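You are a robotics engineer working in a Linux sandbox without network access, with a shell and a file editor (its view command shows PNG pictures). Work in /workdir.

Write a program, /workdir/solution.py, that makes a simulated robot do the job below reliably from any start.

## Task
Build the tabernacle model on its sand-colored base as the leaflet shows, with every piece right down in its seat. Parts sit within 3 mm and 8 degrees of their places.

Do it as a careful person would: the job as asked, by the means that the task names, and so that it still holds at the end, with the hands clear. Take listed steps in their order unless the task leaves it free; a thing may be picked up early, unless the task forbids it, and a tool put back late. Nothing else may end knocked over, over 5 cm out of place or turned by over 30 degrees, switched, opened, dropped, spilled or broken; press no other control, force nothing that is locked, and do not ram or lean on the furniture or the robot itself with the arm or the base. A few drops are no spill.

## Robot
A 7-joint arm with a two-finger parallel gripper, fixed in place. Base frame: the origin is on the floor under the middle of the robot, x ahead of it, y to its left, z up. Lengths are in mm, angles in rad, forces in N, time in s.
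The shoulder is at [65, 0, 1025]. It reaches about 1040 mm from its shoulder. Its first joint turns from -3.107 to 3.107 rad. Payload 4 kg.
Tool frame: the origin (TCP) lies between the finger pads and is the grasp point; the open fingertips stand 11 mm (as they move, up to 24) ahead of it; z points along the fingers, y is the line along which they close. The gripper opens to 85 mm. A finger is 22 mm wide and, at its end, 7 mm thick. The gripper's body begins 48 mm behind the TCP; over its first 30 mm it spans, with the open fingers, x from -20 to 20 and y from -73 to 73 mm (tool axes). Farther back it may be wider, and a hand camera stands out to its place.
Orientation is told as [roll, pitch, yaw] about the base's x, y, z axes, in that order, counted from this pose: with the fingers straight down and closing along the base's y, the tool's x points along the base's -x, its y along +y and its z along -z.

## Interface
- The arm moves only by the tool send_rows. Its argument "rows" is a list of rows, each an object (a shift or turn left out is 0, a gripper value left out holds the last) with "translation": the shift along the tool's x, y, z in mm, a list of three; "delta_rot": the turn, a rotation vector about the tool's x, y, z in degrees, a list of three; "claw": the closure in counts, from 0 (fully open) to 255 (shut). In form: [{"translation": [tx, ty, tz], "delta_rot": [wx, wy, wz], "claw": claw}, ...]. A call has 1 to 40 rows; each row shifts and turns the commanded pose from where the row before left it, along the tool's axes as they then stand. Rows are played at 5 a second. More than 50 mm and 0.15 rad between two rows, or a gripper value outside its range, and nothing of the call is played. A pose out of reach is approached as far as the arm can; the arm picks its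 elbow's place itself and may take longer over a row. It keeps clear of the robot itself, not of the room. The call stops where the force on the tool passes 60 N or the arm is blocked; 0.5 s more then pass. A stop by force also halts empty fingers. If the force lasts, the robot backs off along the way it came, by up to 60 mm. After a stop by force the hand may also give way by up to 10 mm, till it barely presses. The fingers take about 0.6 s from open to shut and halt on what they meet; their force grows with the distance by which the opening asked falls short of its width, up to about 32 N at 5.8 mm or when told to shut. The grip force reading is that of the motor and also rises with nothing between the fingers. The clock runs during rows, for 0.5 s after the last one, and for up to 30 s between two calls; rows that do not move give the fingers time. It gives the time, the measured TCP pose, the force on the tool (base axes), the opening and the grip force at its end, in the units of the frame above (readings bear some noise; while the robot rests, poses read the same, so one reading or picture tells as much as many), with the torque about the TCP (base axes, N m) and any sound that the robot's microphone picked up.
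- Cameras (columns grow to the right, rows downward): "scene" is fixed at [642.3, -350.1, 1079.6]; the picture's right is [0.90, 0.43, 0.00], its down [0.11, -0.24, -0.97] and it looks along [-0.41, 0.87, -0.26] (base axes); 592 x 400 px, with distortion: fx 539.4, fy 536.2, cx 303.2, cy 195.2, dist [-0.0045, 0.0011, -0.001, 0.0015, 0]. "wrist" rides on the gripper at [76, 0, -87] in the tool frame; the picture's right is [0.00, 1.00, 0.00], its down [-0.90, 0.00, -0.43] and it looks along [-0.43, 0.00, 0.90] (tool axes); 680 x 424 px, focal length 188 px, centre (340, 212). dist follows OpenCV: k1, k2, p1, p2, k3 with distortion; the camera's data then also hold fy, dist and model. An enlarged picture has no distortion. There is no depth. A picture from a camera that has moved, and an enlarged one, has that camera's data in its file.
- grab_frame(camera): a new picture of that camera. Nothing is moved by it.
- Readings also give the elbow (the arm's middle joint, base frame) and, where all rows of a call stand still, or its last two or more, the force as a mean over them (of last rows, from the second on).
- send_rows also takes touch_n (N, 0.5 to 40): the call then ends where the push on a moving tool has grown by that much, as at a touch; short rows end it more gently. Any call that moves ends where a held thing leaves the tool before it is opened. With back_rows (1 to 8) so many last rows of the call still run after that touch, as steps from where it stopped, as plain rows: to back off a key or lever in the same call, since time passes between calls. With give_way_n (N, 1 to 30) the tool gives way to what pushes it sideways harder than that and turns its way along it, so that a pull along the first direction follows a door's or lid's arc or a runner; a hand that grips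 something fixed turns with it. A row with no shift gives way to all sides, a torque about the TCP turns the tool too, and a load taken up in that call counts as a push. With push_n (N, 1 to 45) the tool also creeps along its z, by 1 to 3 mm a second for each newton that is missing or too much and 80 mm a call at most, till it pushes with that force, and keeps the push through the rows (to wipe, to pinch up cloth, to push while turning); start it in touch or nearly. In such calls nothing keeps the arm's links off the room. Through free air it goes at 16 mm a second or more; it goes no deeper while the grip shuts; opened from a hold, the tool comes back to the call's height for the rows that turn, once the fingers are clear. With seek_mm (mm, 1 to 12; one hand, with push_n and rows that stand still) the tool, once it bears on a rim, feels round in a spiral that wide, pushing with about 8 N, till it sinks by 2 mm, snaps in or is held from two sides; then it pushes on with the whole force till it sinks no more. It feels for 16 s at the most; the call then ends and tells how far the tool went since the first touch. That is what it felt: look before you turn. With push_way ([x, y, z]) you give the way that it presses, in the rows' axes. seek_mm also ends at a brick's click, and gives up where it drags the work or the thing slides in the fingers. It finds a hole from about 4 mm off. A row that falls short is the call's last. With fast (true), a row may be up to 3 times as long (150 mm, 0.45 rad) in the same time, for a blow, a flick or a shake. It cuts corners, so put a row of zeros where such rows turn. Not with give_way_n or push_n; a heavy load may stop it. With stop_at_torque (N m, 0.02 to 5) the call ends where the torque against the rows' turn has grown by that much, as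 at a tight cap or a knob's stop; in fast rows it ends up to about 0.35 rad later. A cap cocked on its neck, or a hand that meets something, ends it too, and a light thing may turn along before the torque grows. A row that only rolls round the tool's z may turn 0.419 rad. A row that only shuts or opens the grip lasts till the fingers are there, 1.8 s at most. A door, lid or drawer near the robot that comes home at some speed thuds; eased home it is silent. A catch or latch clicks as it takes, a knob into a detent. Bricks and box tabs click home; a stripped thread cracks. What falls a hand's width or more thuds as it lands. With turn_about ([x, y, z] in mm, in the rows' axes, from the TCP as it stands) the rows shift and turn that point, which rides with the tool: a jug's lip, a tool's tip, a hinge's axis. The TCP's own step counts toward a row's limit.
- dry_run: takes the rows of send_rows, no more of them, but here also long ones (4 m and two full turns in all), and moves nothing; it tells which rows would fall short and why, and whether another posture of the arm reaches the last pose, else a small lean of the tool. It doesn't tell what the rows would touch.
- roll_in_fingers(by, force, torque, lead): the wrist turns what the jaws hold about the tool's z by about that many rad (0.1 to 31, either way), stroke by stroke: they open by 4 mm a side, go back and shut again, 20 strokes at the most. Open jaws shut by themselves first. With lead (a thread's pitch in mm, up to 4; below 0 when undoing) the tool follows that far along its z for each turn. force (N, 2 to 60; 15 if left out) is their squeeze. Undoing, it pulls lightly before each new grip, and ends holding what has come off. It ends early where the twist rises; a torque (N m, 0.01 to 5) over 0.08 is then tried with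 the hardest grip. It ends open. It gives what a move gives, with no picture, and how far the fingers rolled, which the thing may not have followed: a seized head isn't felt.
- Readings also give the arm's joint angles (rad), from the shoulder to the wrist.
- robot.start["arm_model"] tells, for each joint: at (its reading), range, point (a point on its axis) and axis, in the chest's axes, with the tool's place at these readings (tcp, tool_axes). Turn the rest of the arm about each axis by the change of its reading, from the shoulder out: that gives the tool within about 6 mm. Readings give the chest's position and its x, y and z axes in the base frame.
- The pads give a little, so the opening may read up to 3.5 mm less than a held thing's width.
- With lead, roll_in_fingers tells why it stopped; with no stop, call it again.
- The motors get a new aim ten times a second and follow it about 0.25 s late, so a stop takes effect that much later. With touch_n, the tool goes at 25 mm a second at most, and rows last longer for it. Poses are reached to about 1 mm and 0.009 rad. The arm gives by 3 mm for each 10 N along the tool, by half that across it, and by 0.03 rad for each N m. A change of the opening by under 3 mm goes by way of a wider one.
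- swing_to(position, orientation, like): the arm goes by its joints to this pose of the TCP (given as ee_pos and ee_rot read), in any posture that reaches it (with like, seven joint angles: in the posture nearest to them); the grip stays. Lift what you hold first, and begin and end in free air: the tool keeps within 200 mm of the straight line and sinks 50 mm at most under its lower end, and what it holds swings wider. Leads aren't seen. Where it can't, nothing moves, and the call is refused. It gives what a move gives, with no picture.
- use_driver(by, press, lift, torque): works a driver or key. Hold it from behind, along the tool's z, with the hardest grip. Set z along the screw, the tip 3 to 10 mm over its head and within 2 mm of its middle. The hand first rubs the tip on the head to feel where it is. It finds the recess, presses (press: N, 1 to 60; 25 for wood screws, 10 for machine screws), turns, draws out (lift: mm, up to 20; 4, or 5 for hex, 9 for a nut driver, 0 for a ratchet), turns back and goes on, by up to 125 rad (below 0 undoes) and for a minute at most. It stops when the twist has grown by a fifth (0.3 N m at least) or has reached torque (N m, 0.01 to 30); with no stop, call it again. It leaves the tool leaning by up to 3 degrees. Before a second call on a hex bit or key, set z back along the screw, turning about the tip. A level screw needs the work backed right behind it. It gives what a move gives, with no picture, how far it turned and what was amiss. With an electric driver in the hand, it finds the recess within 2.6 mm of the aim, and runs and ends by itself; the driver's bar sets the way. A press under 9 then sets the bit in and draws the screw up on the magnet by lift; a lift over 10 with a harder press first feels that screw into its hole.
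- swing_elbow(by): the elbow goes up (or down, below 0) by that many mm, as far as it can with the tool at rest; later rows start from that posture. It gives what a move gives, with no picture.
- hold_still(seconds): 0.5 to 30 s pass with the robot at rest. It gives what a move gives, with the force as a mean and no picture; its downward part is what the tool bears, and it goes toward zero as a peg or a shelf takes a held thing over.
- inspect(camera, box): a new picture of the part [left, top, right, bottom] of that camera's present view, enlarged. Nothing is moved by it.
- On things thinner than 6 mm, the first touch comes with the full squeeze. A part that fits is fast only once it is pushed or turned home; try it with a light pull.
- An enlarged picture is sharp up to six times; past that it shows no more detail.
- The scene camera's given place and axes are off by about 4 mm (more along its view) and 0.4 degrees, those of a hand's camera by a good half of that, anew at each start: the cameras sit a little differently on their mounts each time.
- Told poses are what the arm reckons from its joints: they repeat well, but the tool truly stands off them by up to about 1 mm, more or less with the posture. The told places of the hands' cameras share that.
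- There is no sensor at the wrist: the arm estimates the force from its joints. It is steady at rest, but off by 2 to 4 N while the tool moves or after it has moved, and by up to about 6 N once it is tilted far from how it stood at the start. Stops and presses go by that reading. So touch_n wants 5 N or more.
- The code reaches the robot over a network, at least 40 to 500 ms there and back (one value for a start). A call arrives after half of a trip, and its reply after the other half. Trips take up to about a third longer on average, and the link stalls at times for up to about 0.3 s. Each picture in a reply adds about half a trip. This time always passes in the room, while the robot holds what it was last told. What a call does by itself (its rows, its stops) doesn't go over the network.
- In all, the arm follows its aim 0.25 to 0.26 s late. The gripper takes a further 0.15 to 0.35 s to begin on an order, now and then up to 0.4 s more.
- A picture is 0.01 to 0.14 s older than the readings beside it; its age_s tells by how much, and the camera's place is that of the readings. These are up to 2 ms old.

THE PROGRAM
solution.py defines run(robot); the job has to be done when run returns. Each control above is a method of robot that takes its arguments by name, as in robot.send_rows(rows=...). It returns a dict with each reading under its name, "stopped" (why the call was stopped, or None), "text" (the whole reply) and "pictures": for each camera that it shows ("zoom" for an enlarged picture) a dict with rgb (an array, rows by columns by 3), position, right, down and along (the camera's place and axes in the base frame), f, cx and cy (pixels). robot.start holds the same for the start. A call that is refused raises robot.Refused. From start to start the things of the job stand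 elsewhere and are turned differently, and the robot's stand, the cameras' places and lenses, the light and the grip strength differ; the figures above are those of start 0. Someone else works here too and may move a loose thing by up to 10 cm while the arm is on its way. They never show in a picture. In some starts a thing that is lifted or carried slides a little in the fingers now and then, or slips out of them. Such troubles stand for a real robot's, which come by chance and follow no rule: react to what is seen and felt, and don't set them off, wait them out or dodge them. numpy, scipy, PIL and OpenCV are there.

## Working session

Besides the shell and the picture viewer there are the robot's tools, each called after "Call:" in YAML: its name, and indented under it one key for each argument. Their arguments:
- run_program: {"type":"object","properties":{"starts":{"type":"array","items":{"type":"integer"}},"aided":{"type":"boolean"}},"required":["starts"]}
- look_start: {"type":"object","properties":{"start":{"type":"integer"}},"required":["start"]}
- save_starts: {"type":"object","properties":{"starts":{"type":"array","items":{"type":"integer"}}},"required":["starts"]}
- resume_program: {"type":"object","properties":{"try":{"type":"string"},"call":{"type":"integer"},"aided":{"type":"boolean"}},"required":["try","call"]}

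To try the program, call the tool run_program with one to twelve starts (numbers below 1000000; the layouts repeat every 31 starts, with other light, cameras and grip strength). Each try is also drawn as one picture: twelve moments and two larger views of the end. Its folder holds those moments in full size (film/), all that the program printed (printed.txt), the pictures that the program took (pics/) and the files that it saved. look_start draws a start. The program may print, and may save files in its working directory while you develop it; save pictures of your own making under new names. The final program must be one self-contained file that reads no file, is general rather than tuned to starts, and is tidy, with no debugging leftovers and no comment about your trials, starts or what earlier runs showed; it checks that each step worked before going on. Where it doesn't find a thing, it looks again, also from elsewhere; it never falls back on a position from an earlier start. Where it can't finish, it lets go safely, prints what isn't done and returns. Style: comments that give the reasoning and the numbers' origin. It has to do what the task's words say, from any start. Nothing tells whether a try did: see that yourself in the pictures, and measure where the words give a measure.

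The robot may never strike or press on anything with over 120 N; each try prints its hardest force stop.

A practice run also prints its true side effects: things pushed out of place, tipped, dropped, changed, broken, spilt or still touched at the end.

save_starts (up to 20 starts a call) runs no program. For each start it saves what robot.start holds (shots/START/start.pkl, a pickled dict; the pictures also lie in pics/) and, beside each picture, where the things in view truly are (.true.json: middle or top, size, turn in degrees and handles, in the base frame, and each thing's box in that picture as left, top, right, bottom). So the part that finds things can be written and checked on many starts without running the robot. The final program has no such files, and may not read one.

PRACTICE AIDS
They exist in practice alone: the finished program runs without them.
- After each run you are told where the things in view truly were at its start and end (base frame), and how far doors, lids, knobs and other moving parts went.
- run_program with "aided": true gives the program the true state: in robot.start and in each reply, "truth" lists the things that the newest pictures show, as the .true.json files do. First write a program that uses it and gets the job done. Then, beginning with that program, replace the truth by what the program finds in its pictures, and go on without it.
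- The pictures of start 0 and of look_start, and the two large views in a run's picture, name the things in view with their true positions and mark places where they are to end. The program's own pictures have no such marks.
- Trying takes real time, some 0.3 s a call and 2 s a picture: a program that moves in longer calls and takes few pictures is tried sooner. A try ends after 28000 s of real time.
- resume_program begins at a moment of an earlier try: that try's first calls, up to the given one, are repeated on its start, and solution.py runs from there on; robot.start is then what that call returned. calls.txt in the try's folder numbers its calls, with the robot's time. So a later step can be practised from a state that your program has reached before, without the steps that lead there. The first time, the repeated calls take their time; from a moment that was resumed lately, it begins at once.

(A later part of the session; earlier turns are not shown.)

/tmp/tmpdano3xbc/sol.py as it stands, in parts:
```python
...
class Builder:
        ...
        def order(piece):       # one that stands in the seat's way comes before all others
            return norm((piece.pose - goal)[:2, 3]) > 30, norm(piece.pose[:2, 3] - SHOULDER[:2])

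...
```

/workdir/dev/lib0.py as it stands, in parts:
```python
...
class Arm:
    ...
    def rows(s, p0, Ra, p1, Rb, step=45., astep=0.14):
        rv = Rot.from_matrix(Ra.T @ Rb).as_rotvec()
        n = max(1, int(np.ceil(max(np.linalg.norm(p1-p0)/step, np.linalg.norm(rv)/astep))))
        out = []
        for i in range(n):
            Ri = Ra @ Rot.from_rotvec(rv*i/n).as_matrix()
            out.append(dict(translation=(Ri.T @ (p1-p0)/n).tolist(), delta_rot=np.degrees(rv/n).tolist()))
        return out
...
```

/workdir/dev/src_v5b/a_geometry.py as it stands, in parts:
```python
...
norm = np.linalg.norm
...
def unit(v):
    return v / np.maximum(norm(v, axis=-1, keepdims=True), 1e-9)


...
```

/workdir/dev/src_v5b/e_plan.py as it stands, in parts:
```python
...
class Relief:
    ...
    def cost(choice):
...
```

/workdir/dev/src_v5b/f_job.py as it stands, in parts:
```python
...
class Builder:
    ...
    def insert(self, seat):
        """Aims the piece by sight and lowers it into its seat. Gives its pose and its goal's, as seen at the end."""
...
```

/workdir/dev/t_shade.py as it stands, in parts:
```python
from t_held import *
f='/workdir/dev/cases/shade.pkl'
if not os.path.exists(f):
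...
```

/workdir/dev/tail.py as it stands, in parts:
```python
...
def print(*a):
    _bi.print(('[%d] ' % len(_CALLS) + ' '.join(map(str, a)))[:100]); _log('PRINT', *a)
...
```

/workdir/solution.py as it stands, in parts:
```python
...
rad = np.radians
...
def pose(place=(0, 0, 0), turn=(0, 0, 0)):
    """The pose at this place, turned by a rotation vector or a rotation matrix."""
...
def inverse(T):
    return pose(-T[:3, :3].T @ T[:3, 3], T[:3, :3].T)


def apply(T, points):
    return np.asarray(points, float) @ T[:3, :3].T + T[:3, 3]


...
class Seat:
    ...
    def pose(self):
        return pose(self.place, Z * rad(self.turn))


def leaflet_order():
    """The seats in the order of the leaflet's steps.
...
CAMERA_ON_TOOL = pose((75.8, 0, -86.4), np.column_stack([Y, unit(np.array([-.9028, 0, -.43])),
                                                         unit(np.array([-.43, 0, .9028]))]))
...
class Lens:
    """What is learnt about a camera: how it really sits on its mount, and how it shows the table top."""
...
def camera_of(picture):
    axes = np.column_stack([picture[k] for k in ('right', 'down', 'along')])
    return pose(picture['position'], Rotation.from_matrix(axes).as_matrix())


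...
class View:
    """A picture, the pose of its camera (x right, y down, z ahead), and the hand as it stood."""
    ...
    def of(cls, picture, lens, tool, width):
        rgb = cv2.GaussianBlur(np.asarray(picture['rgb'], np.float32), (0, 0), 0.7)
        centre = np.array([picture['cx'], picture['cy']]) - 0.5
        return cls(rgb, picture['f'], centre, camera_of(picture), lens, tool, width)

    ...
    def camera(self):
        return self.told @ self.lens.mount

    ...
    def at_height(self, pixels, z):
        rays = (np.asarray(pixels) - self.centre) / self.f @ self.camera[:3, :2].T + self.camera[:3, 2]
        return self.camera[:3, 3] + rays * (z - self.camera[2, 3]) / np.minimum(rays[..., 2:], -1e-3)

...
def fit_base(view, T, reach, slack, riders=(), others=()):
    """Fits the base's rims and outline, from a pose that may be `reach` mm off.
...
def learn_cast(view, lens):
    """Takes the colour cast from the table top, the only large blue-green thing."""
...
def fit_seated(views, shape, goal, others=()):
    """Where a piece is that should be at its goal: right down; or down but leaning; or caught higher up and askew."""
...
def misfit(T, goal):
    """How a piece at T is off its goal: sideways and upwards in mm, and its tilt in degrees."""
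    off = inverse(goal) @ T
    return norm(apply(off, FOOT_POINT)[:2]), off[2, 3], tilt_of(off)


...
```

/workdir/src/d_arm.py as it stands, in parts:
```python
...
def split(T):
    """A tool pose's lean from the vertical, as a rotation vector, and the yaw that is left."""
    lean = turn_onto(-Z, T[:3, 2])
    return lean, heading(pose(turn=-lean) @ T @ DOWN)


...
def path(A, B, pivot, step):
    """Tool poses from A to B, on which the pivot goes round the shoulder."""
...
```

```bash
cd /workdir && python3 - <<'E'
import glob,cv2,numpy as np,os
fs=sorted(glob.glob('runs/023_start27/pics/*_zoom.png'),key=lambda p:int(os.path.basename(p).split('_')[0]))
calls=[int(l.split()[0]) for l in open('runs/023_start27/calls.txt') if 'inspect' in l]
print(len(fs),len(calls))
m=dict(zip(calls[::-1],fs[::-1]))
def mont(cs,out,nc=3,w=530):
    ims=[]
    for c in cs:
        im=cv2.resize(cv2.imread(m[c]),(w,w*5//8)); cv2.putText(im,str(c),(5,20),0,.6,(255,255,255),2); ims.append(im)
    while len(ims)%nc: ims.append(ims[0]*0)
    cv2.imwrite(out,np.vstack([np.hstack(ims[i:i+nc]) for i in range(0,len(ims),nc)]))
mont([745,747,749,751,752,768],'/tmp/m.png')
mont([c for c in calls if 425<=c<=575 and c not in range(461,465) and c not in range(492,496) and c not in range(532,536) and c not in range(563,567)][::2][:20],'/tmp/m2.png',4,400)
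E
```

```text
305 305
```

View /tmp/m.png

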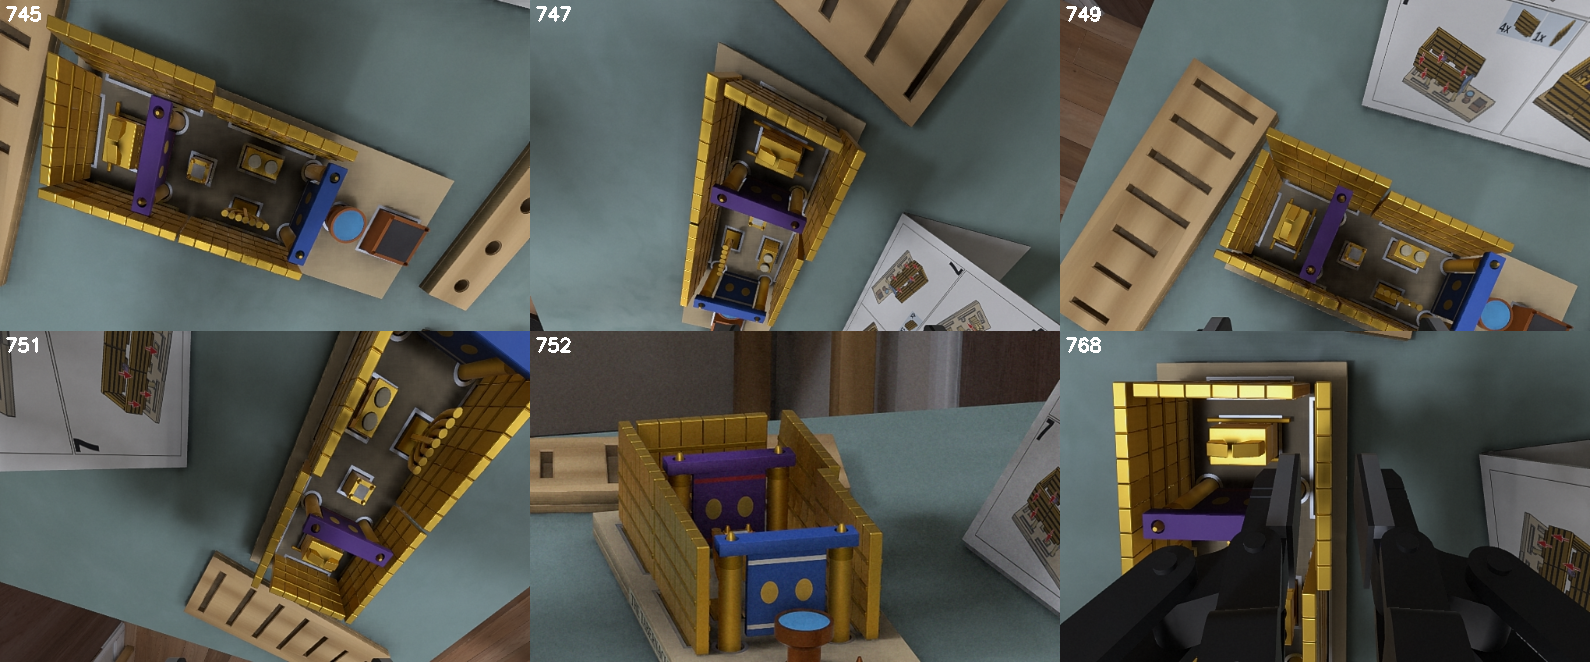

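View /tmp/m2.png

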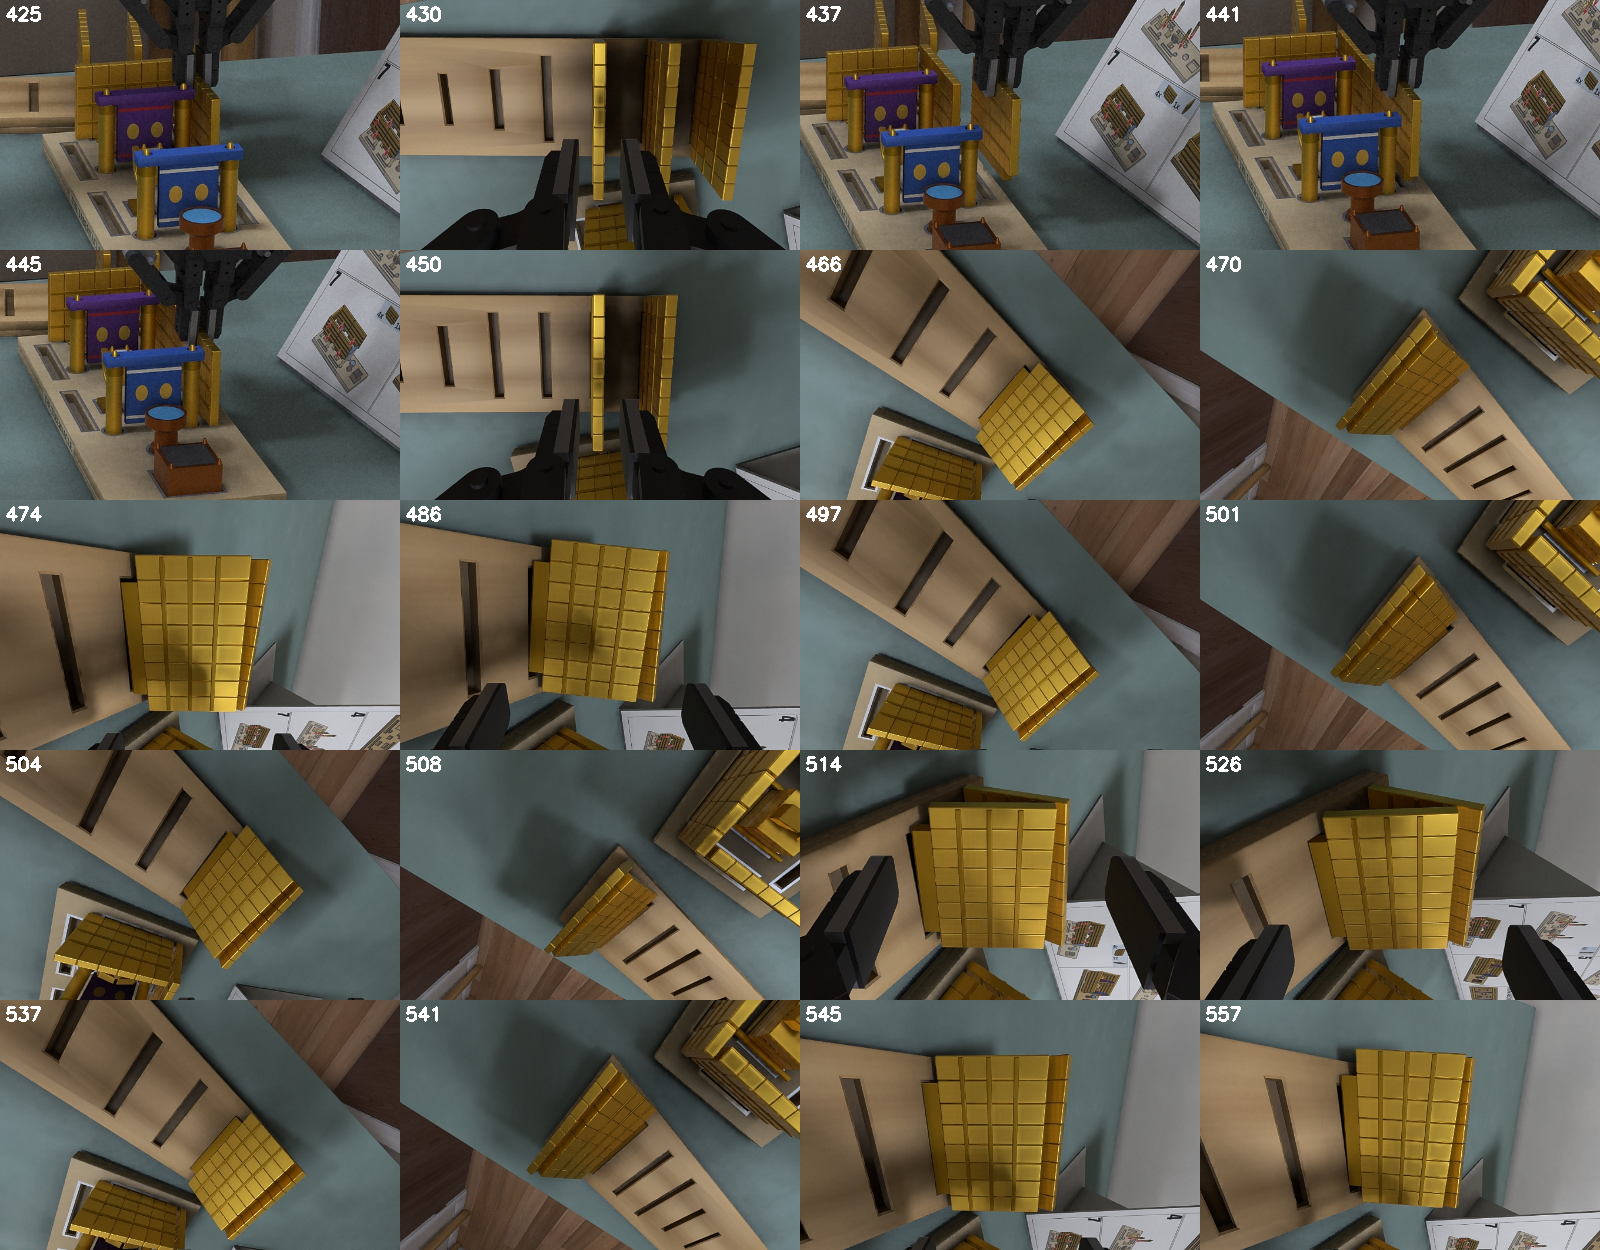

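```bash
cd /workdir && cat > dev/check_end.py <<'E'
"""usage: lines of 'start: bx by byaw | x y z yaw ; ...' in the order L L L L S P P V P P D chest cover incense bronze"""
import sys,numpy as np
from scipy.optimize import least_squares
SE={'L':[(-103,46),(-1,46),(-103,-46),(-1,-46)],'S':[(-148.5,0)],'P':[(-82,29),(-82,-29),(41,29),(41,-29)],'V':[(-82,0)],'D':[(41,0)],'c':[(-116,0)],'w':[(-116,0)],'i':[(-53,0)],'b':[(134,0)],'t':[(-5,21)]}
ZS=dict(L=786,S=786,P=788,V=794,D=794,c=763,w=787,i=768,b=766,t=766)
YW=dict(L=(0,180),S=(90,180),V=(90,180),D=(90,180),c=(0,180),w=(0,180),i=(0,90),b=(0,90),t=(0,180))
for line in sys.stdin:
    if not line.strip(): continue
    head,rest=line.split('|'); h=head.split(); order=h[4] if len(h)>4 else 'LLLLSPPVPPDcwib'
    b=np.array(h[1:4],float); P=np.array([p.split() for p in rest.split(';')],float)
    def loc(x):
        a=np.radians(x[2]); return (P[:,:2]-x[:2])@np.array([[np.cos(a),-np.sin(a)],[np.sin(a),np.cos(a)]])
    tgt=np.array([min(SE[k],key=lambda s:np.hypot(*(q-s))) for k,q in zip(order,loc(b))])
    x=least_squares(lambda x:(loc(x)-tgt).ravel(),b,bounds=(b-.5,b+.5)).x   # the base's figures are rounded
    e=np.linalg.norm(loc(x)-tgt,axis=1); dz=[p[2]-ZS[k] for k,p in zip(order,P)]
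    dy=[abs((p[3]-x[2]-YW[k][0]+YW[k][1]/2)%YW[k][1]-YW[k][1]/2) for k,p in zip(order,P) if k in YW]
    print(h[0],'worst aside %.1f (%s) height %g turn %.1f distinct seats %d/%d'%(e.max(),order[e.argmax()],max(map(abs,dz)),max(dy),len({(k,*t) for k,t in zip(order,tgt)}),len(order)))
E
python3 dev/check_end.py <<'E'
20 421 529 -52|393 639 786 -52;456 558 786 -52;321 582 786 -52;384 501 786 -52;329 646 786 -142;393 612 788 0;347 576 788 0;371 594 794 -142;469 515 788 0;423 479 788 0;447 497 794 -142;349 621 763 -52;349 621 787 128;388 571 768 -142;504 423 766 -52
21 507 451 -49|473 559 786 -49;541 482 786 -49;404 499 786 -49;472 422 786 -49;408 563 786 -139;475 532 788 0;431 494 788 0;452 513 794 -139;556 440 788 0;512 402 788 0;534 421 794 -139;430 539 763 -49;430 539 787 131;472 492 768 41;595 351 766 41
22 358 466 -35|300 563 786 -36;384 504 786 -35;247 488 786 -36;330 429 786 -35;237 552 786 -125;308 537 788 0;275 490 788 0;292 514 794 -125;408 466 788 0;375 419 788 0;391 442 794 -125;263 534 763 -35;263 534 787 -35;315 496 768 145;467 388 766 145
23 328 462 -55|307 572 786 -55;365 489 786 -55;231 519 786 -55;289 436 786 -55;242 583 786 -145;305 546 788 0;257 512 788 0;280 529 794 -145;376 445 788 0;328 411 788 0;352 428 794 -145;262 556 763 125;262 556 787 125;298 505 768 125;405 352 766 125
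24 484 533 -40|434 634 786 -40;513 569 786 -40;375 563 786 140;454 498 786 -40;370 628 786 -130;439 608 788 0;403 563 788 0;421 586 794 -130;534 529 788 0;497 484 788 0;516 507 794 -129;395 607 763 -40;395 607 787 -40;443 567 768 51;588 448 766 140
25 323 526 138|369 422 786 -42;293 491 786 -42;430 490 786 -43;355 559 786 -43;433 426 786 -132;364 449 788 0;403 492 788 0;384 470 794 -132;273 531 788 0;312 575 788 0;293 553 794 -132;409 448 763 -42;409 448 787 138;362 490 768 137;224 616 766 48
26 319 536 124|339 425 786 -56;282 509 786 -56;415 478 786 -56;358 561 786 -56;403 414 786 -146;341 453 788 0;390 485 788 0;366 469 794 -146;272 554 788 0;320 587 788 0;296 571 794 -145;385 441 763 125;385 440 787 -55;349 493 768 -146;244 647 766 -56
27 359 553 -45 LLLLSPPVPPDcwbt|319 659 786 -45;391 586 786 -45;254 594 786 -45;326 521 786 135;254 658 786 -136;321 631 788 0;281 591 788 0;301 611 794 -134;409 545 788 0;367 504 788 0;388 524 794 -135;278 635 763 135;278 635 787 -45;455 458 766 135;371 572 766 -45
28 396 474 -39|344 575 786 -39;424 511 786 -39;287 504 786 -39;366 439 786 -39;280 568 786 -129;350 549 788 0;313 504 788 0;332 527 794 -129;446 471 788 0;410 426 788 0;428 449 794 -128;306 548 763 -39;306 548 787 -39;355 508 768 -39;500 390 766 -39
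29 377 455 -45|336 560 786 -45;409 488 786 -45;271 495 786 -45;343 423 786 -45;272 560 786 -135;339 534 788 0;299 492 788 0;319 514 794 -135;426 447 788 0;385 406 788 0;406 426 794 -135;295 537 763 -45;295 538 787 135;340 492 768 -135;472 361 766 45
30 395 518 -45|355 623 786 -45;426 551 786 -45;289 559 786 -45;361 486 786 -45;290 623 786 46;357 597 788 0;316 555 788 0;336 576 794 -135;444 510 788 0;403 468 788 0;424 489 794 -135;313 600 763 -45;312 600 787 -45;357 556 768 -45;490 423 766 -45
99 377 551 -48|343 659 786 -48;411 582 786 -48;274 598 786 -49;342 521 786 -49;279 662 786 -139;344 632 788 0;301 593 788 0;323 612 794 -138;426 539 788 0;383 501 788 0;405 520 794 -139;300 638 763 -48;300 638 787 132;342 591 768 -48;467 450 766 132
E
python3 - <<'E'
import glob,cv2,numpy as np,os,json
# last fixed-camera close-up of each try (taken as the last wall went in): shows heights of basin, foot
ims=[]
for s in [20,21,22,23,24,25,26,27,28,29,30,99]:
    fs=sorted(glob.glob(f'/workdir/runs/023_start{s}/pics/*_zoom.png'),key=lambda p:int(os.path.basename(p).split('_')[0]))
    sc=[f for f in fs if cv2.imread(f).shape[1]!=680][-1] if any(cv2.imread(f).shape[1]!=680 for f in fs[-8:]) else fs[-1]
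    im=cv2.resize(cv2.imread(sc),(400,270)); cv2.putText(im,f'{s} '+os.path.basename(sc),(5,20),0,.6,(255,255,255),2); ims.append(im)
cv2.imwrite('/tmp/m.png',np.vstack([np.hstack(ims[4*i:4*i+4]) for i in range(3)]))
E
```

```text
20 worst aside 1.0 (b) height 0 turn 0.1 distinct seats 15/15
21 worst aside 0.7 (i) height 0 turn 0.3 distinct seats 15/15
22 worst aside 1.0 (V) height 0 turn 0.5 distinct seats 15/15
23 worst aside 1.0 (V) height 0 turn 0.1 distinct seats 15/15
24 worst aside 0.7 (P) height 0 turn 0.6 distinct seats 15/15
25 worst aside 0.7 (P) height 0 turn 0.8 distinct seats 15/15
26 worst aside 0.8 (P) height 0 turn 0.7 distinct seats 15/15
27 worst aside 1.1 (P) height 0 turn 1.0 distinct seats 15/15
28 worst aside 0.9 (P) height 0 turn 1.1 distinct seats 15/15
29 worst aside 0.9 (V) height 0 turn 0.1 distinct seats 15/15
30 worst aside 0.8 (L) height 0 turn 1.0 distinct seats 15/15
99 worst aside 1.1 (b) height 0 turn 0.6 distinct seats 15/15
```

View /tmp/m.png

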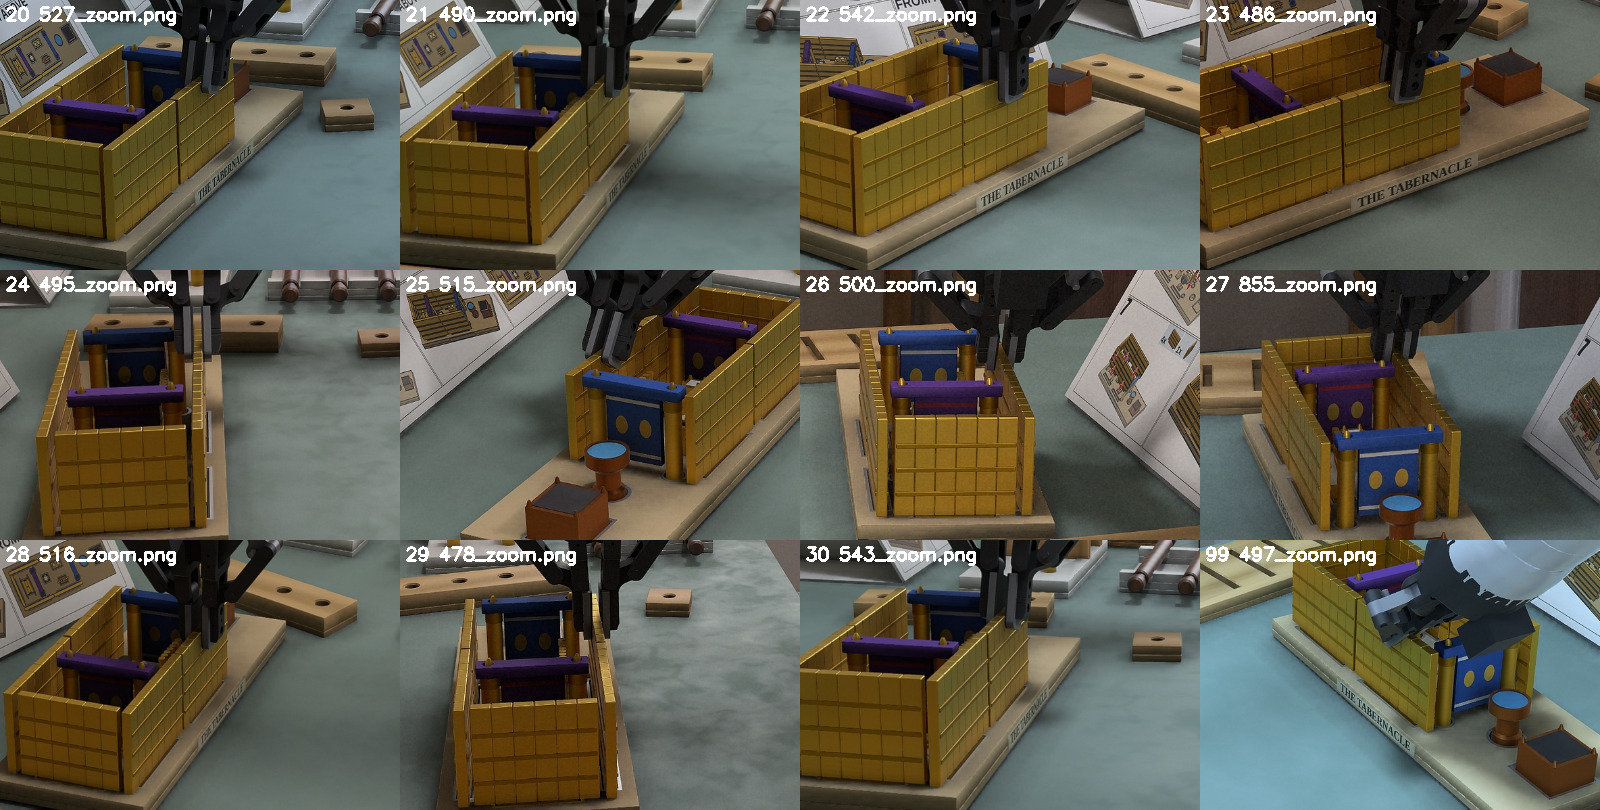

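```bash
cd /workdir && cat > dev/side.py <<'E'
import glob,cv2,numpy as np,os,json,sys
B={20:(421,529,-52),21:(507,451,-49),22:(358,466,-35),23:(328,462,-55),24:(484,533,-40),25:(323,526,138),26:(319,536,124),27:(359,553,-45),28:(396,474,-39),29:(377,455,-45),30:(395,518,-45),99:(377,551,-48)}
def pics(s,run='023'):
    fs=sorted(glob.glob(f'/workdir/runs/{run}_start{s}/pics/*_zoom.png'),key=lambda p:int(os.path.basename(p).split('_')[0]))
    calls=[int(l.split()[0]) for l in open(f'/workdir/runs/{run}_start{s}/calls.txt') if 'inspect' in l]
    return list(zip(calls,fs))
def proj(j,p):
    d=np.array(p)-j['position']; z=d@j['along']; return j['cx']+j['f']*(d@j['right'])/z, j['cy']+j['f']*(d@j['down'])/z, j['f']/z
if __name__=='__main__':
    ims=[]
    for s,(x,y,a) in B.items():
        p=(x+81*np.cos(np.radians(a)),y+81*np.sin(np.radians(a)),778); best=None
        for c,f in pics(s):
            j=json.load(open(f[:-3]+'json'))
            if abs(j['along'][2])<0.6:
                u,v,k=proj(j,p)
                if abs(u-296)<25*k and abs(v-200)<14*k and c>280: best=c,f,u,v,k
        c,f,u,v,k=best; im=cv2.imread(f); r=int(45*k); im=cv2.getRectSubPix(im,(2*r,2*r),(u,v))
        im=cv2.resize(im,(330,330),interpolation=cv2.INTER_CUBIC); cv2.putText(im,f'{s} {c}',(5,20),0,.6,(255,255,255),2); ims.append(im)
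    cv2.imwrite('/tmp/m.png',np.vstack([np.hstack(ims[4*i:4*i+4]) for i in range(3)]))
E
python3 dev/side.py; sed -n '325,400p' runs/023_start22/calls.txt | awk '{printf "%s:%s%s ", $1, substr($4,1,2), ($4=="inspect"?"":"@" int($2))}' | fold -w 200
```

```text
325:in 326:in 327:se@638 328:se@641 329:in 330:in 331:se@644 332:in 333:in 334:se@648 335:se@650 336:in 337:in 338:se@657 339:se@658 340:in 341:in 342:se@662 343:in 344:in 345:se@665 346:se@667 347:in
 348:in 349:se@675 350:se@677 351:in 352:in 353:se@680 354:se@681 355:se@689 356:in 357:in 358:se@692 359:se@695 360:se@697 361:se@699 362:se@701 363:se@703 364:se@707 365:in 366:se@711 367:in 368:se@
712 369:se@715 370:se@717 371:se@718 372:se@725 373:in 374:in 375:se@729 376:se@730 377:in 378:in 379:se@733 380:se@736 381:in 382:in 383:se@739 384:se@742 385:in 386:se@746 387:in 388:se@747 389:se@7
51 390:se@752 391:se@753 392:se@755 393:se@763 394:in 395:in 396:se@767 397:se@769 398:in 399:in 400:se@774 
```

View /tmp/m.png

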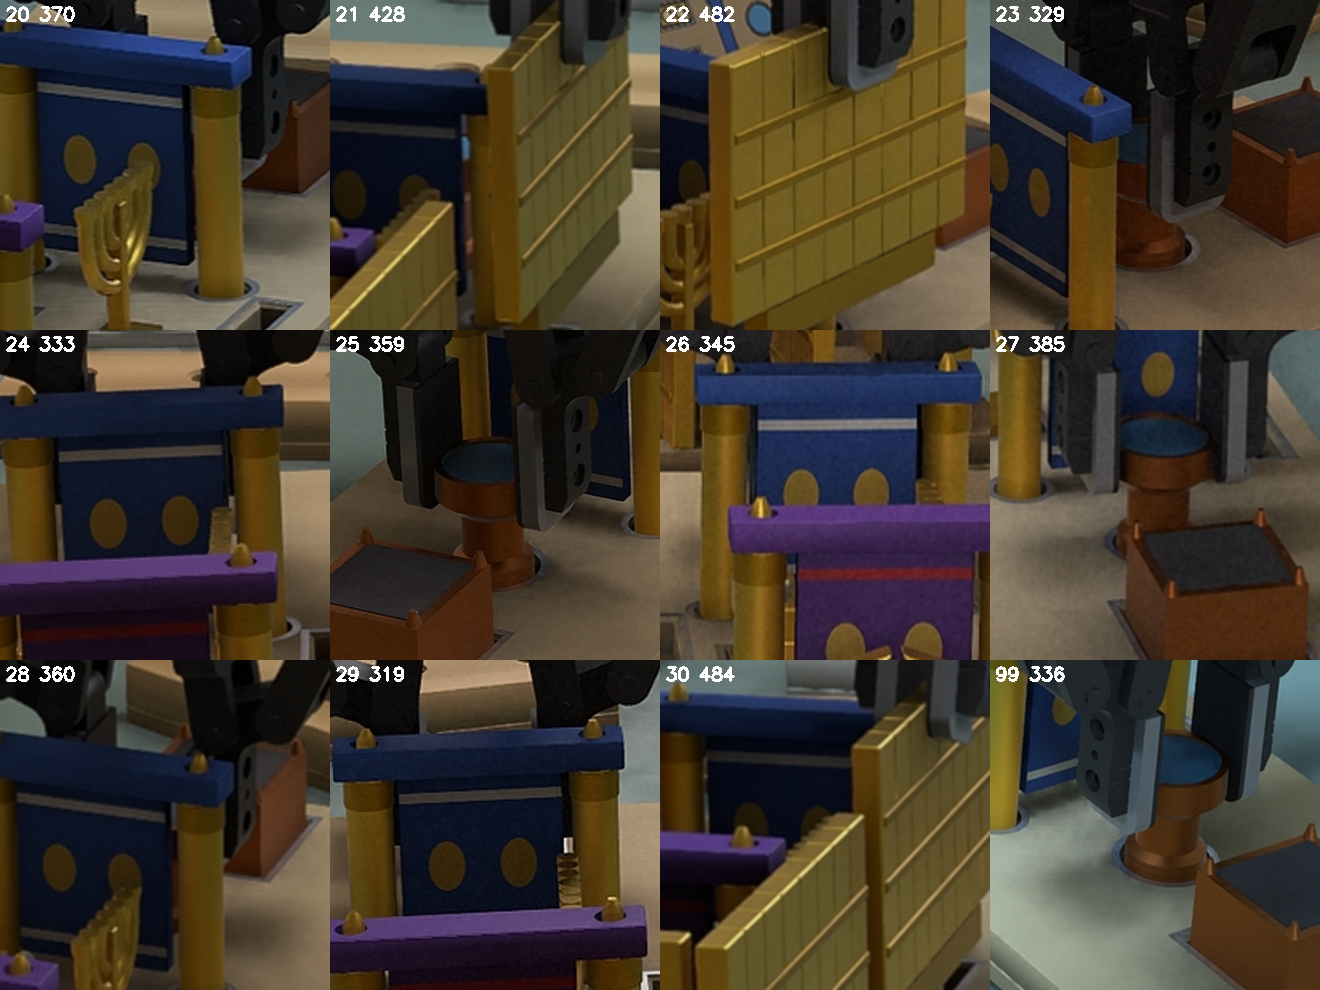

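```bash
cd /workdir/dev && for d in ../runs/022_start*; do grep "TRUE laver basin\|TRUE basin" $d/log.txt | tail -1; done; cat > /tmp/t2.py <<'E'
import sys; sys.path.insert(0,'/workdir/dev')
from side import *
m=dict(pics(22)); ims=[]
for c in [325,326,329,330,332,333,336,337,340,341,343,344,347,348,351,352,378,381,382,385]:
    if c not in m: continue
    im=cv2.imread(m[c]); h,w=im.shape[:2]
    im=cv2.resize(im[:, w//2-h//2:w//2+h//2] ,(320,320)); cv2.putText(im,str(c),(5,20),0,.6,(255,255,255),2); ims.append(im)
while len(ims)%5: ims.append(ims[0]*0)
cv2.imwrite('/tmp/m.png',np.vstack([np.hstack(ims[i:i+5]) for i in range(0,len(ims),5)]))
E
python3 /tmp/t2.py
```

```text
(no output)
```

View /tmp/m.png

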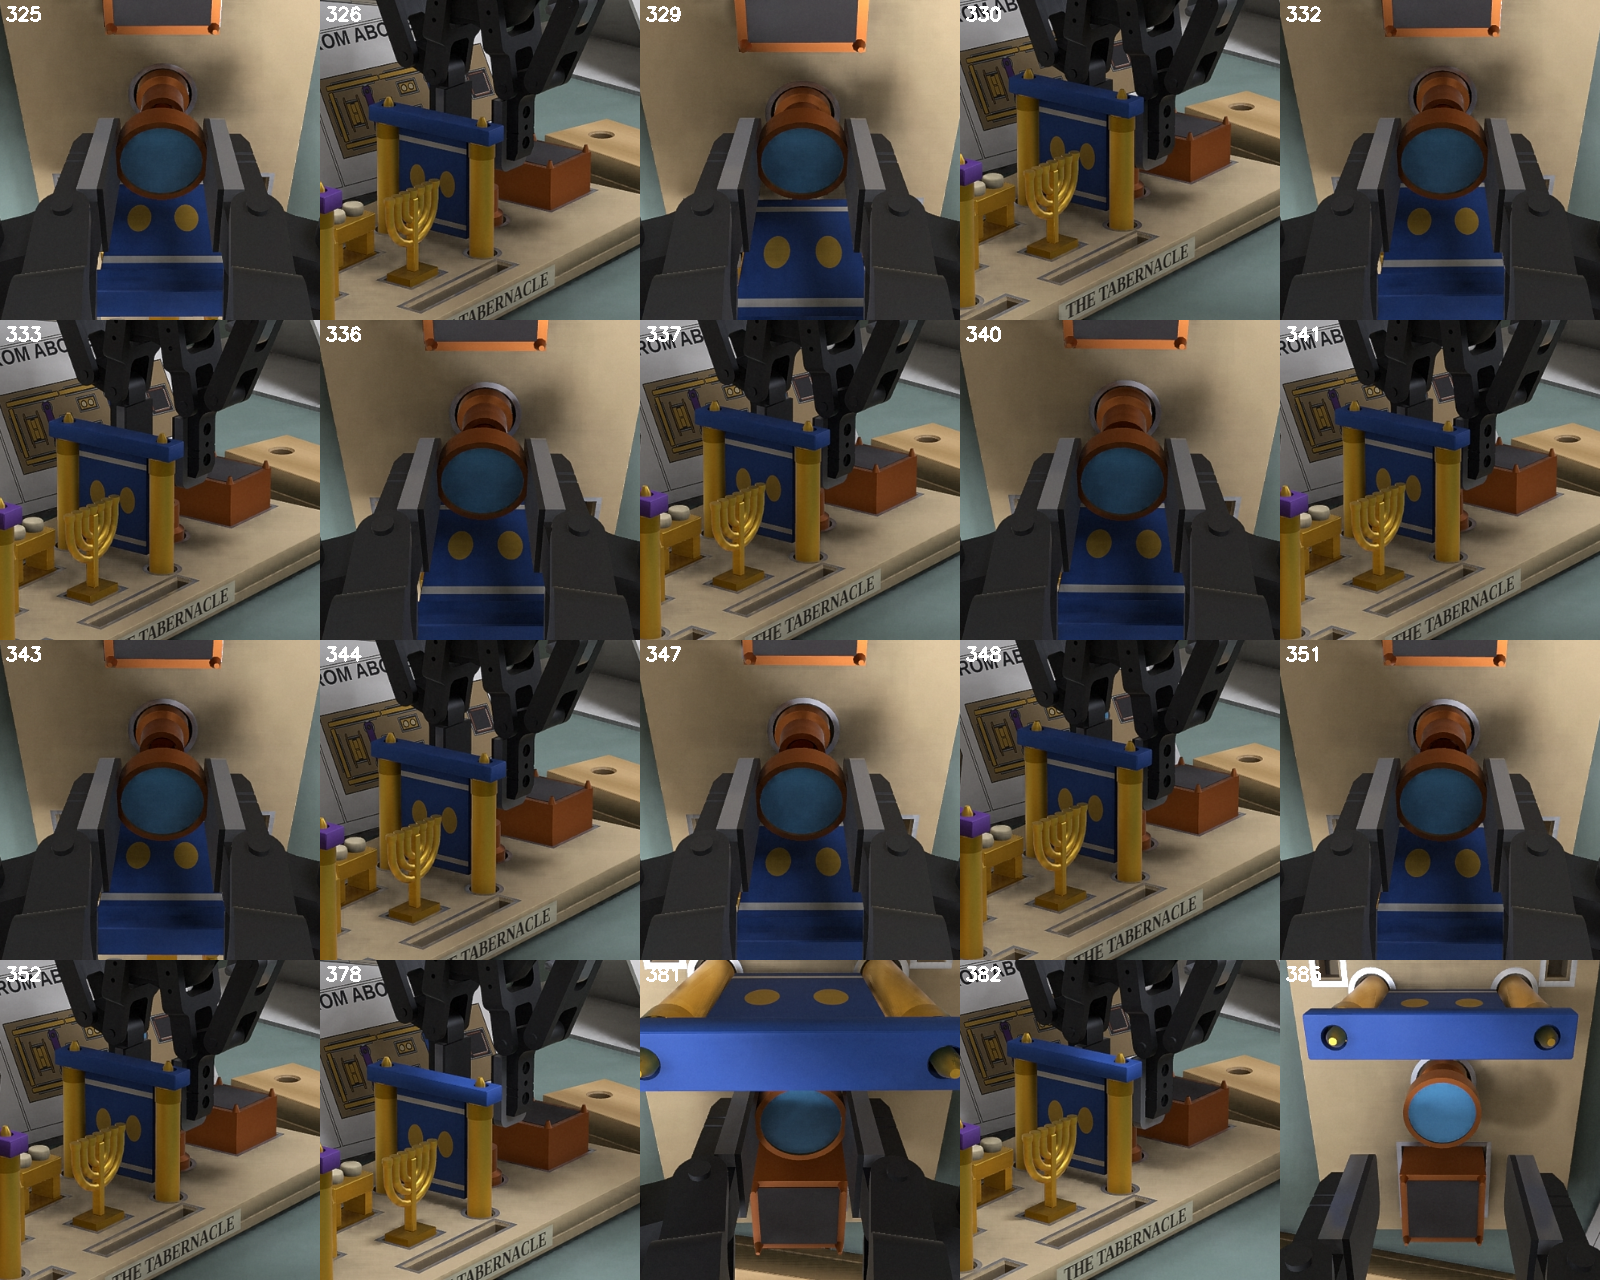

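```bash
cd /workdir/dev && grep -h "TRUE" ../runs/022_start*/log.txt | sed 's/.*TRUE //; s/ \[.*//' | sort | uniq -c; cat > tri.py <<'E'
from side import *
from scipy.optimize import least_squares
def blob(f,j,p,test,rad):
    im=cv2.GaussianBlur(cv2.imread(f).astype(np.float32),(0,0),1); u,v,k=proj(j,p)
    if not(20<u<660 and 20<v<404) or k<=0: return None
    l=np.log(im+5); m=test(l[...,2]-l[...,1],l[...,1]-l[...,0],im).astype(np.uint8)
    n,lab,st,c=cv2.connectedComponentsWithStats(m); i=lab[int(v),int(u)]
    if i==0: return None
    cnt=max(cv2.findContours((lab==i).astype(np.uint8),cv2.RETR_EXTERNAL,cv2.CHAIN_APPROX_NONE)[0],key=len)
    if len(cnt)<30: return None
    (x,y),(a,b),_=cv2.fitEllipse(cnt); 
    if abs(st[i,4]/(np.pi*(a+1)*(b+1)/4)-1)>.04 or not .8<max(a,b)/(2*rad*k)<1.25: return None
    return x+.5,y+.5
def run(s,B,run='023'):
    x,y,a=B; p=np.array((x+81*np.cos(np.radians(a)),y+81*np.sin(np.radians(a)),790.)); obs=[]
    L=pics(s,run)
    for c,f in L[len(L)//2:]:
        j=json.load(open(f[:-3]+'json'))
        if j['along'][2]<-0.6:
            o=blob(f,j,p,lambda a,b,im:(a<-.3)&(b<-.05)&(b>-.5),13)
            if o: obs.append((c,j,o))
    obs=obs[-8:]
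    r=least_squares(lambda q:np.array([(np.array(proj(j,q)[:2])-o)/proj(j,q)[2] for _,j,o in obs]).ravel(),p,loss='soft_l1')
    rays=np.array([(p-j['position'])/np.linalg.norm(p-j['position']) for _,j,_ in obs])
    print(s,'views',[c for c,_,_ in obs],'spread %.0f deg'%np.degrees(np.arccos((rays@rays.T).min())),'water off its place by',(r.x-p).round(1),'worst ray %.1f'%abs(r.fun).max())
if __name__=='__main__':
    for s in B: run(s,B[s])
E
python3 tri.py
```

```text
     71 ark chest
     69 bronze altar
     89 door screen
     65 incense altar
    344 long wall
    280 pillar
     68 short wall
     12 tabernacle base
     82 veil
     66 winged ark cover
20 views [365, 369, 373, 424, 479] spread 16 deg water off its place by [ 1.6 -0.6  0.6] worst ray 8.0
21 views [324, 328, 332, 381, 441] spread 73 deg water off its place by [-0.8 -2.7 -1. ] worst ray 8.4
22 views [340, 343, 347, 351, 377, 381, 385, 495] spread 72 deg water off its place by [-3.6  2.9  7.6] worst ray 6.1
23 views [332, 440] spread 5 deg water off its place by [  9.8 -13.3 -38.9] worst ray 0.3
24 views [328, 332, 336, 389, 449] spread 72 deg water off its place by [ 1.4  1.5 -3.3] worst ray 8.0
25 views [362, 412, 424, 454, 458, 462, 466, 468] spread 41 deg water off its place by [ 2.5  0.9 -1.5] worst ray 2.0
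26 views [348, 398, 410, 440, 444, 448, 452, 454] spread 52 deg water off its place by [ 3.8  0.1 -1.2] worst ray 3.2
27 views [639, 708, 731, 735, 739, 743, 745, 749] spread 27 deg water off its place by [ 2.7 -3.9 -7.6] worst ray 5.1
28 views [355, 359, 363, 467] spread 59 deg water off its place by [-0.  -2.  -0.8] worst ray 8.2
29 views [314, 318, 322, 431] spread 61 deg water off its place by [ 0.8 -1.9 -1.1] worst ray 7.5
30 views [339, 343, 347, 358, 493] spread 24 deg water off its place by [-0.3  1.   1.8] worst ray 6.9
99 views [339, 450] spread 7 deg water off its place by [-7.   6.  17.7] worst ray 0.2
```

```bash
cd /workdir/dev && cat > tri2.py <<'E'
import sys; sys.path.insert(0,'/workdir')
from solution import *
import side, json, glob
from tri import blob
from PIL import Image
SEATS=leaflet_order()
def view(f,lens,w):
    j=json.load(open(f[:-3]+'json')); j['rgb']=np.array(Image.open(f).convert('RGB'))
    return View.of(j,lens,camera_of(j)@inverse(CAMERA_ON_TOOL),w),j
def one(s,B,run='023',review=None):
    base=pose((*B[:2],758),Z*rad(B[2])); L=side.pics(s,run); lens=Lens()
    c,f=L[-1] if review is None else [x for x in L if x[0]==review][0]
    v,j=view(f,lens,85); learn_cast(v,lens)
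    riders=[(q.kind.seated,q.pose) for q in SEATS]
    fit=fit_base(v,base,6,(5,5,5,1,1,1),riders); T=fit.pose
    out='%s base %.2f'%(s,fit.support)
    # the ray through the water's middle, against the foot's axis
    p=apply(T,(81,0,32.1)); o=blob(f,j,p,lambda a,b,im:(a<-.3)&(b<-.05)&(b>-.5),13)
    if o:
        zs=np.arange(15,55,.1); d=[norm(apply(inverse(T),v.at_height(np.array(o)-.5,apply(T,(81,0,z))[2]))[:2]-(81,0)) for z in zs]
        e=apply(inverse(T),v.camera[:3,3])-(81,0,32)
        out+=' | basin: height off %.1f, ray misses axis by %.1f (view %.0f deg)'%(zs[np.argmin(d)]-32.1,min(d),np.degrees(np.arccos(e[2]/norm(e))))
    for q in (SEATS[2],SEATS[3],SEATS[4]):
        oth=[(r.kind.seated,T@r.pose) for r in SEATS if r is not q]
        g=fit_seated([v],q.kind.seated,T@q.pose,oth); a,u,t=misfit(g.pose,T@q.pose)
        out+=' | %s %.2f: %.1f %.1f %.1f'%(q.kind.name[:5],g.support,a,u,t)
    print(out,flush=True)
if __name__=='__main__':
    for s in side.B: one(s,side.B[s],review=745 if s==27 else None)
E
python3 tri2.py
```

```text
20 base 0.68 | basin: height off 0.6, ray misses axis by 0.7 (view 23 deg) | lamps 0.58: 0.4 0.0 0.6 | bread 0.73: 0.4 0.0 0.5 | incen 0.62: 0.4 0.0 0.6
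21 base 0.75 | basin: height off 2.2, ray misses axis by 0.8 (view 23 deg) | lamps 0.65: 0.6 0.0 0.4 | bread 0.78: 0.1 0.0 0.1 | incen 0.66: 0.3 0.0 0.4
22 base 0.79 | basin: height off 0.4, ray misses axis by 0.0 (view 22 deg) | lamps 0.69: 0.5 0.0 0.8 | bread 0.72: 0.4 0.0 0.4 | incen 0.79: 0.3 -0.0 0.4
23 base 0.80 | basin: height off -0.4, ray misses axis by 0.4 (view 24 deg) | lamps 0.76: 0.4 0.0 0.2 | bread 0.78: 0.3 0.0 0.3 | incen 0.70: 0.3 -0.0 0.4
24 base 0.75 | basin: height off 0.3, ray misses axis by 0.6 (view 23 deg) | lamps 0.77: 0.5 0.0 0.6 | bread 0.78: 0.2 -0.0 0.2 | incen 0.68: 0.2 0.0 0.3
25 base 0.81 | basin: height off -1.3, ray misses axis by 1.0 (view 21 deg) | lamps 0.80: 0.3 0.0 0.2 | bread 0.78: 0.3 -0.0 0.7 | incen 0.72: 0.1 0.0 0.1
26 base 0.77 | basin: height off 2.8, ray misses axis by 1.2 (view 19 deg) | lamps 0.77: 0.5 0.0 0.3 | bread 0.78: 0.3 -0.0 0.7 | incen 0.72: 0.2 0.0 0.4
27 base 0.78 | basin: height off -1.4, ray misses axis by 0.4 (view 24 deg) | lamps 0.74: 0.2 0.0 0.7 | bread 0.79: 0.3 -0.0 0.3 | incen 0.77: 0.1 0.0 0.2
28 base 0.73 | basin: height off 3.1, ray misses axis by 0.3 (view 22 deg) | lamps 0.64: 0.5 0.0 0.6 | bread 0.74: 0.1 0.0 0.2 | incen 0.63: 0.1 0.0 0.0
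29 base 0.80 | basin: height off 1.2, ray misses axis by 0.8 (view 23 deg) | lamps 0.74: 0.5 0.0 0.3 | bread 0.75: 0.2 0.0 0.3 | incen 0.71: 0.2 0.0 0.3
30 base 0.73 | basin: height off -0.2, ray misses axis by 0.9 (view 23 deg) | lamps 0.60: 0.4 0.0 0.3 | bread 0.74: 0.0 0.0 0.2 | incen 0.70: 0.4 0.0 0.5
99 base 0.78 | basin: height off -1.4, ray misses axis by 0.4 (view 23 deg) | lamps 0.71: 0.4 0.0 0.8 | bread 0.78: 0.2 0.0 0.2 | incen 0.75: 0.2 0.0 0.3
```

```bash
cd /workdir/dev && cat > tri3.py <<'E'
from tri2 import *
def ray(s,B,c,n,w,lens,run='023'):
    base=pose((*B[:2],758),Z*rad(B[2])); f=dict(side.pics(s,run))[c]; v,j=view(f,lens,w)
    fit=fit_base(v,base,6,(4,4,3,.4,.4,1),[(q.kind.seated,q.pose) for q in SEATS[:n]]); T=fit.pose
    o=blob(f,j,apply(T,(81,0,32.1)),lambda a,b,im:(a<-.3)&(b<-.05)&(b>-.5),13)
    e=apply(inverse(T),v.camera[:3,3]); return e,unit(apply(inverse(T),v.at_height(np.array(o)-.5,790))-e),fit.support
for s,c in ((20,373),(21,332),(22,385),(23,332),(24,336),(25,362),(26,348),(28,363),(29,322),(30,347),(99,339)):
    L=side.pics(s); lens=Lens(); learn_cast(view(L[-1][1],lens,85)[0],lens)
    R=[ray(s,side.B[s],c,14,37,lens),ray(s,side.B[s],L[-1][0],19,85,lens)]
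    A=[np.eye(3)-np.outer(d,d) for _,d,_ in R]; q=np.linalg.solve(sum(A),sum(a@e for a,(e,_,_) in zip(A,R)))
    print(s,'parallax %.0f'%np.degrees(np.arccos(R[0][1]@R[1][1])),'off',(q-(81,0,32.1)).round(1),'base %.2f %.2f'%(R[0][2],R[1][2]))
E
python3 tri3.py
```

```text
20 parallax 7 off [ 2.1  0.4 -5.3] base 0.86 0.67
21 parallax 48 off [ 1.3  0.4 -0.6] base 0.86 0.75
22 parallax 6 off [ 2.3 -0.4 -5.8] base 0.92 0.78
23 parallax 5 off [ 1.8  0.1 -5.1] base 0.94 0.81
24 parallax 48 off [ 0.5  0.4 -0.6] base 0.79 0.75
25 parallax 8 off [ 2.1 -0.6 -6.6] base 0.83 0.81
26 parallax 46 off [ 1.4 -0.8 -0.4] base 0.88 0.77
28 parallax 47 off [ 1.2 -0.5 -0.3] base 0.85 0.72
29 parallax 49 off [ 0.9  0.5 -0.7] base 0.87 0.80
30 parallax 7 off [ 1.9  0.6 -4.8] base 0.89 0.73
99 parallax 7 off [ 0.9  0.3 -3.7] base 0.95 0.78
```

```bash
cd /workdir && python3 - <<'E'
import glob,re,collections,numpy as np
outs=collections.Counter(); lifts=collections.Counter(); slides=collections.defaultdict(list); rows=[]
for f in sorted(glob.glob('runs/0*_start*/log.txt')):
    L=open(f).read().split('\n'); plan=None; inj=False; first=False
    for i,l in enumerate(L):
        m=re.search(r'PLAN (.*?) cost.* w([\d.]+) tilt (\d+) slide (\S+)',l)
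        if m: plan=m.groups(); inj=False; stage=i+1<len(L) and 'STAGE' in L[i+1]
        if 'INJECT' in l: inj=True
        if "'touch_n': 20" in l and plan and not stage: lifts[plan[0]]+=1; first=True
        if 'held thing left' in l and 'send_rows' in l and not inj and plan:
            outs[plan[0],stage]+=1; rows.append((f.split('/')[1],l.split()[0],plan,stage,re.search(r'send_rows (\d+)',l).group(1),re.search(r'in row (\d+)',l).group(1)))
        m=re.search(r'held (.*?) (0\.\d\d) \d+ dfoot \[(.*?)\]',l)
        if m and first and plan and not stage:
            first=False; d=np.array(m.group(3).split(),float)
            if np.linalg.norm(d)>3: slides[m.group(1)].append(round(float(d[2]),1))
for k in lifts: print(k,lifts[k],'out',outs[k,False],'slides',slides[k])
for r in rows: print(r)
E
```

```text
ark chest 81 out 1 slides [4.5, 4.8, 4.2, 4.8]
ark cover 95 out 0 slides [3.2, 3.8, 3.2]
lampstand 84 out 1 slides [16.1]
bread table 83 out 0 slides [3.6]
incense altar 87 out 0 slides [13.7, 12.6]
pillar 322 out 1 slides [-3.4, -9.3, 16.9, 13.7]
veil 82 out 1 slides [8.8, 8.0, 4.5, 3.9, 4.9]
door screen 78 out 0 slides [3.1, 4.5, 3.4, 5.8, 5.3]
bronze altar 82 out 1 slides [3.3, 11.4, 4.4, 5.1, 5.3]
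laver foot 80 out 2 slides []
laver basin 78 out 0 slides []
short wall 84 out 1 slides [6.5, 3.9, 5.5, 3.6, 9.4]
long wall 311 out 5 slides [1.4, -1.6, -1.1, 3.4, 7.5, 5.3, 6.2, 4.5, 3.8, 3.6, 5.3, 6.0, 7.5, 12.0, 4.7, 11.9, 3.0, 7.0, 6.1, 7.2, 4.7]
('011_start4', '[98]', ('lampstand', '4.8', '0', '0'), False, '24', '8')
('013_start1', '[244]', ('bronze altar', '38', '0', '0'), False, '13', '8')
('013_start5', '[156]', ('pillar', '12', '0', '0'), False, '13', '13')
('013_start5', '[549]', ('long wall', '6.7', '0', '0'), False, '33', '19')
('013_start9', '[313]', ('short wall', '6.7', '0', '0'), False, '20', '7')
('018_start1', '[438]', ('laver foot', '16.5', '0', '0'), False, '32', '23')
('018_start12', '[176]', ('ark chest', '34', '105', '0'), True, '21', '15')
('018_start15', '[2159]', ('short wall', '78', '60', '0'), True, '3', '2')
('018_start6', '[1037]', ('long wall', '74.5', '90', '-5'), True, '40', '2')
('019_start18', '[1038]', ('pillar', '12', '90', '6'), True, '3', '3')
('019_start4', '[37]', ('ark chest', '22', '0', '0'), False, '22', '14')
('019_start46', '[802]', ('laver foot', '16.5', '0', '0'), False, '33', '19')
('020_start34', '[314]', ('veil', '13', '0', '0'), False, '40', '27')
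('021_start65', '[405]', ('long wall', '6.7', '0', '7'), False, '37', '9')
('022_start93', '[368]', ('long wall', '6.7', '0', '0'), False, '40', '3')
('022_start94', '[359]', ('long wall', '6.7', '0', '-7'), False, '38', '7')
('022_start94', '[384]', ('long wall', '6.7', '0', '7'), False, '40', '1')
```

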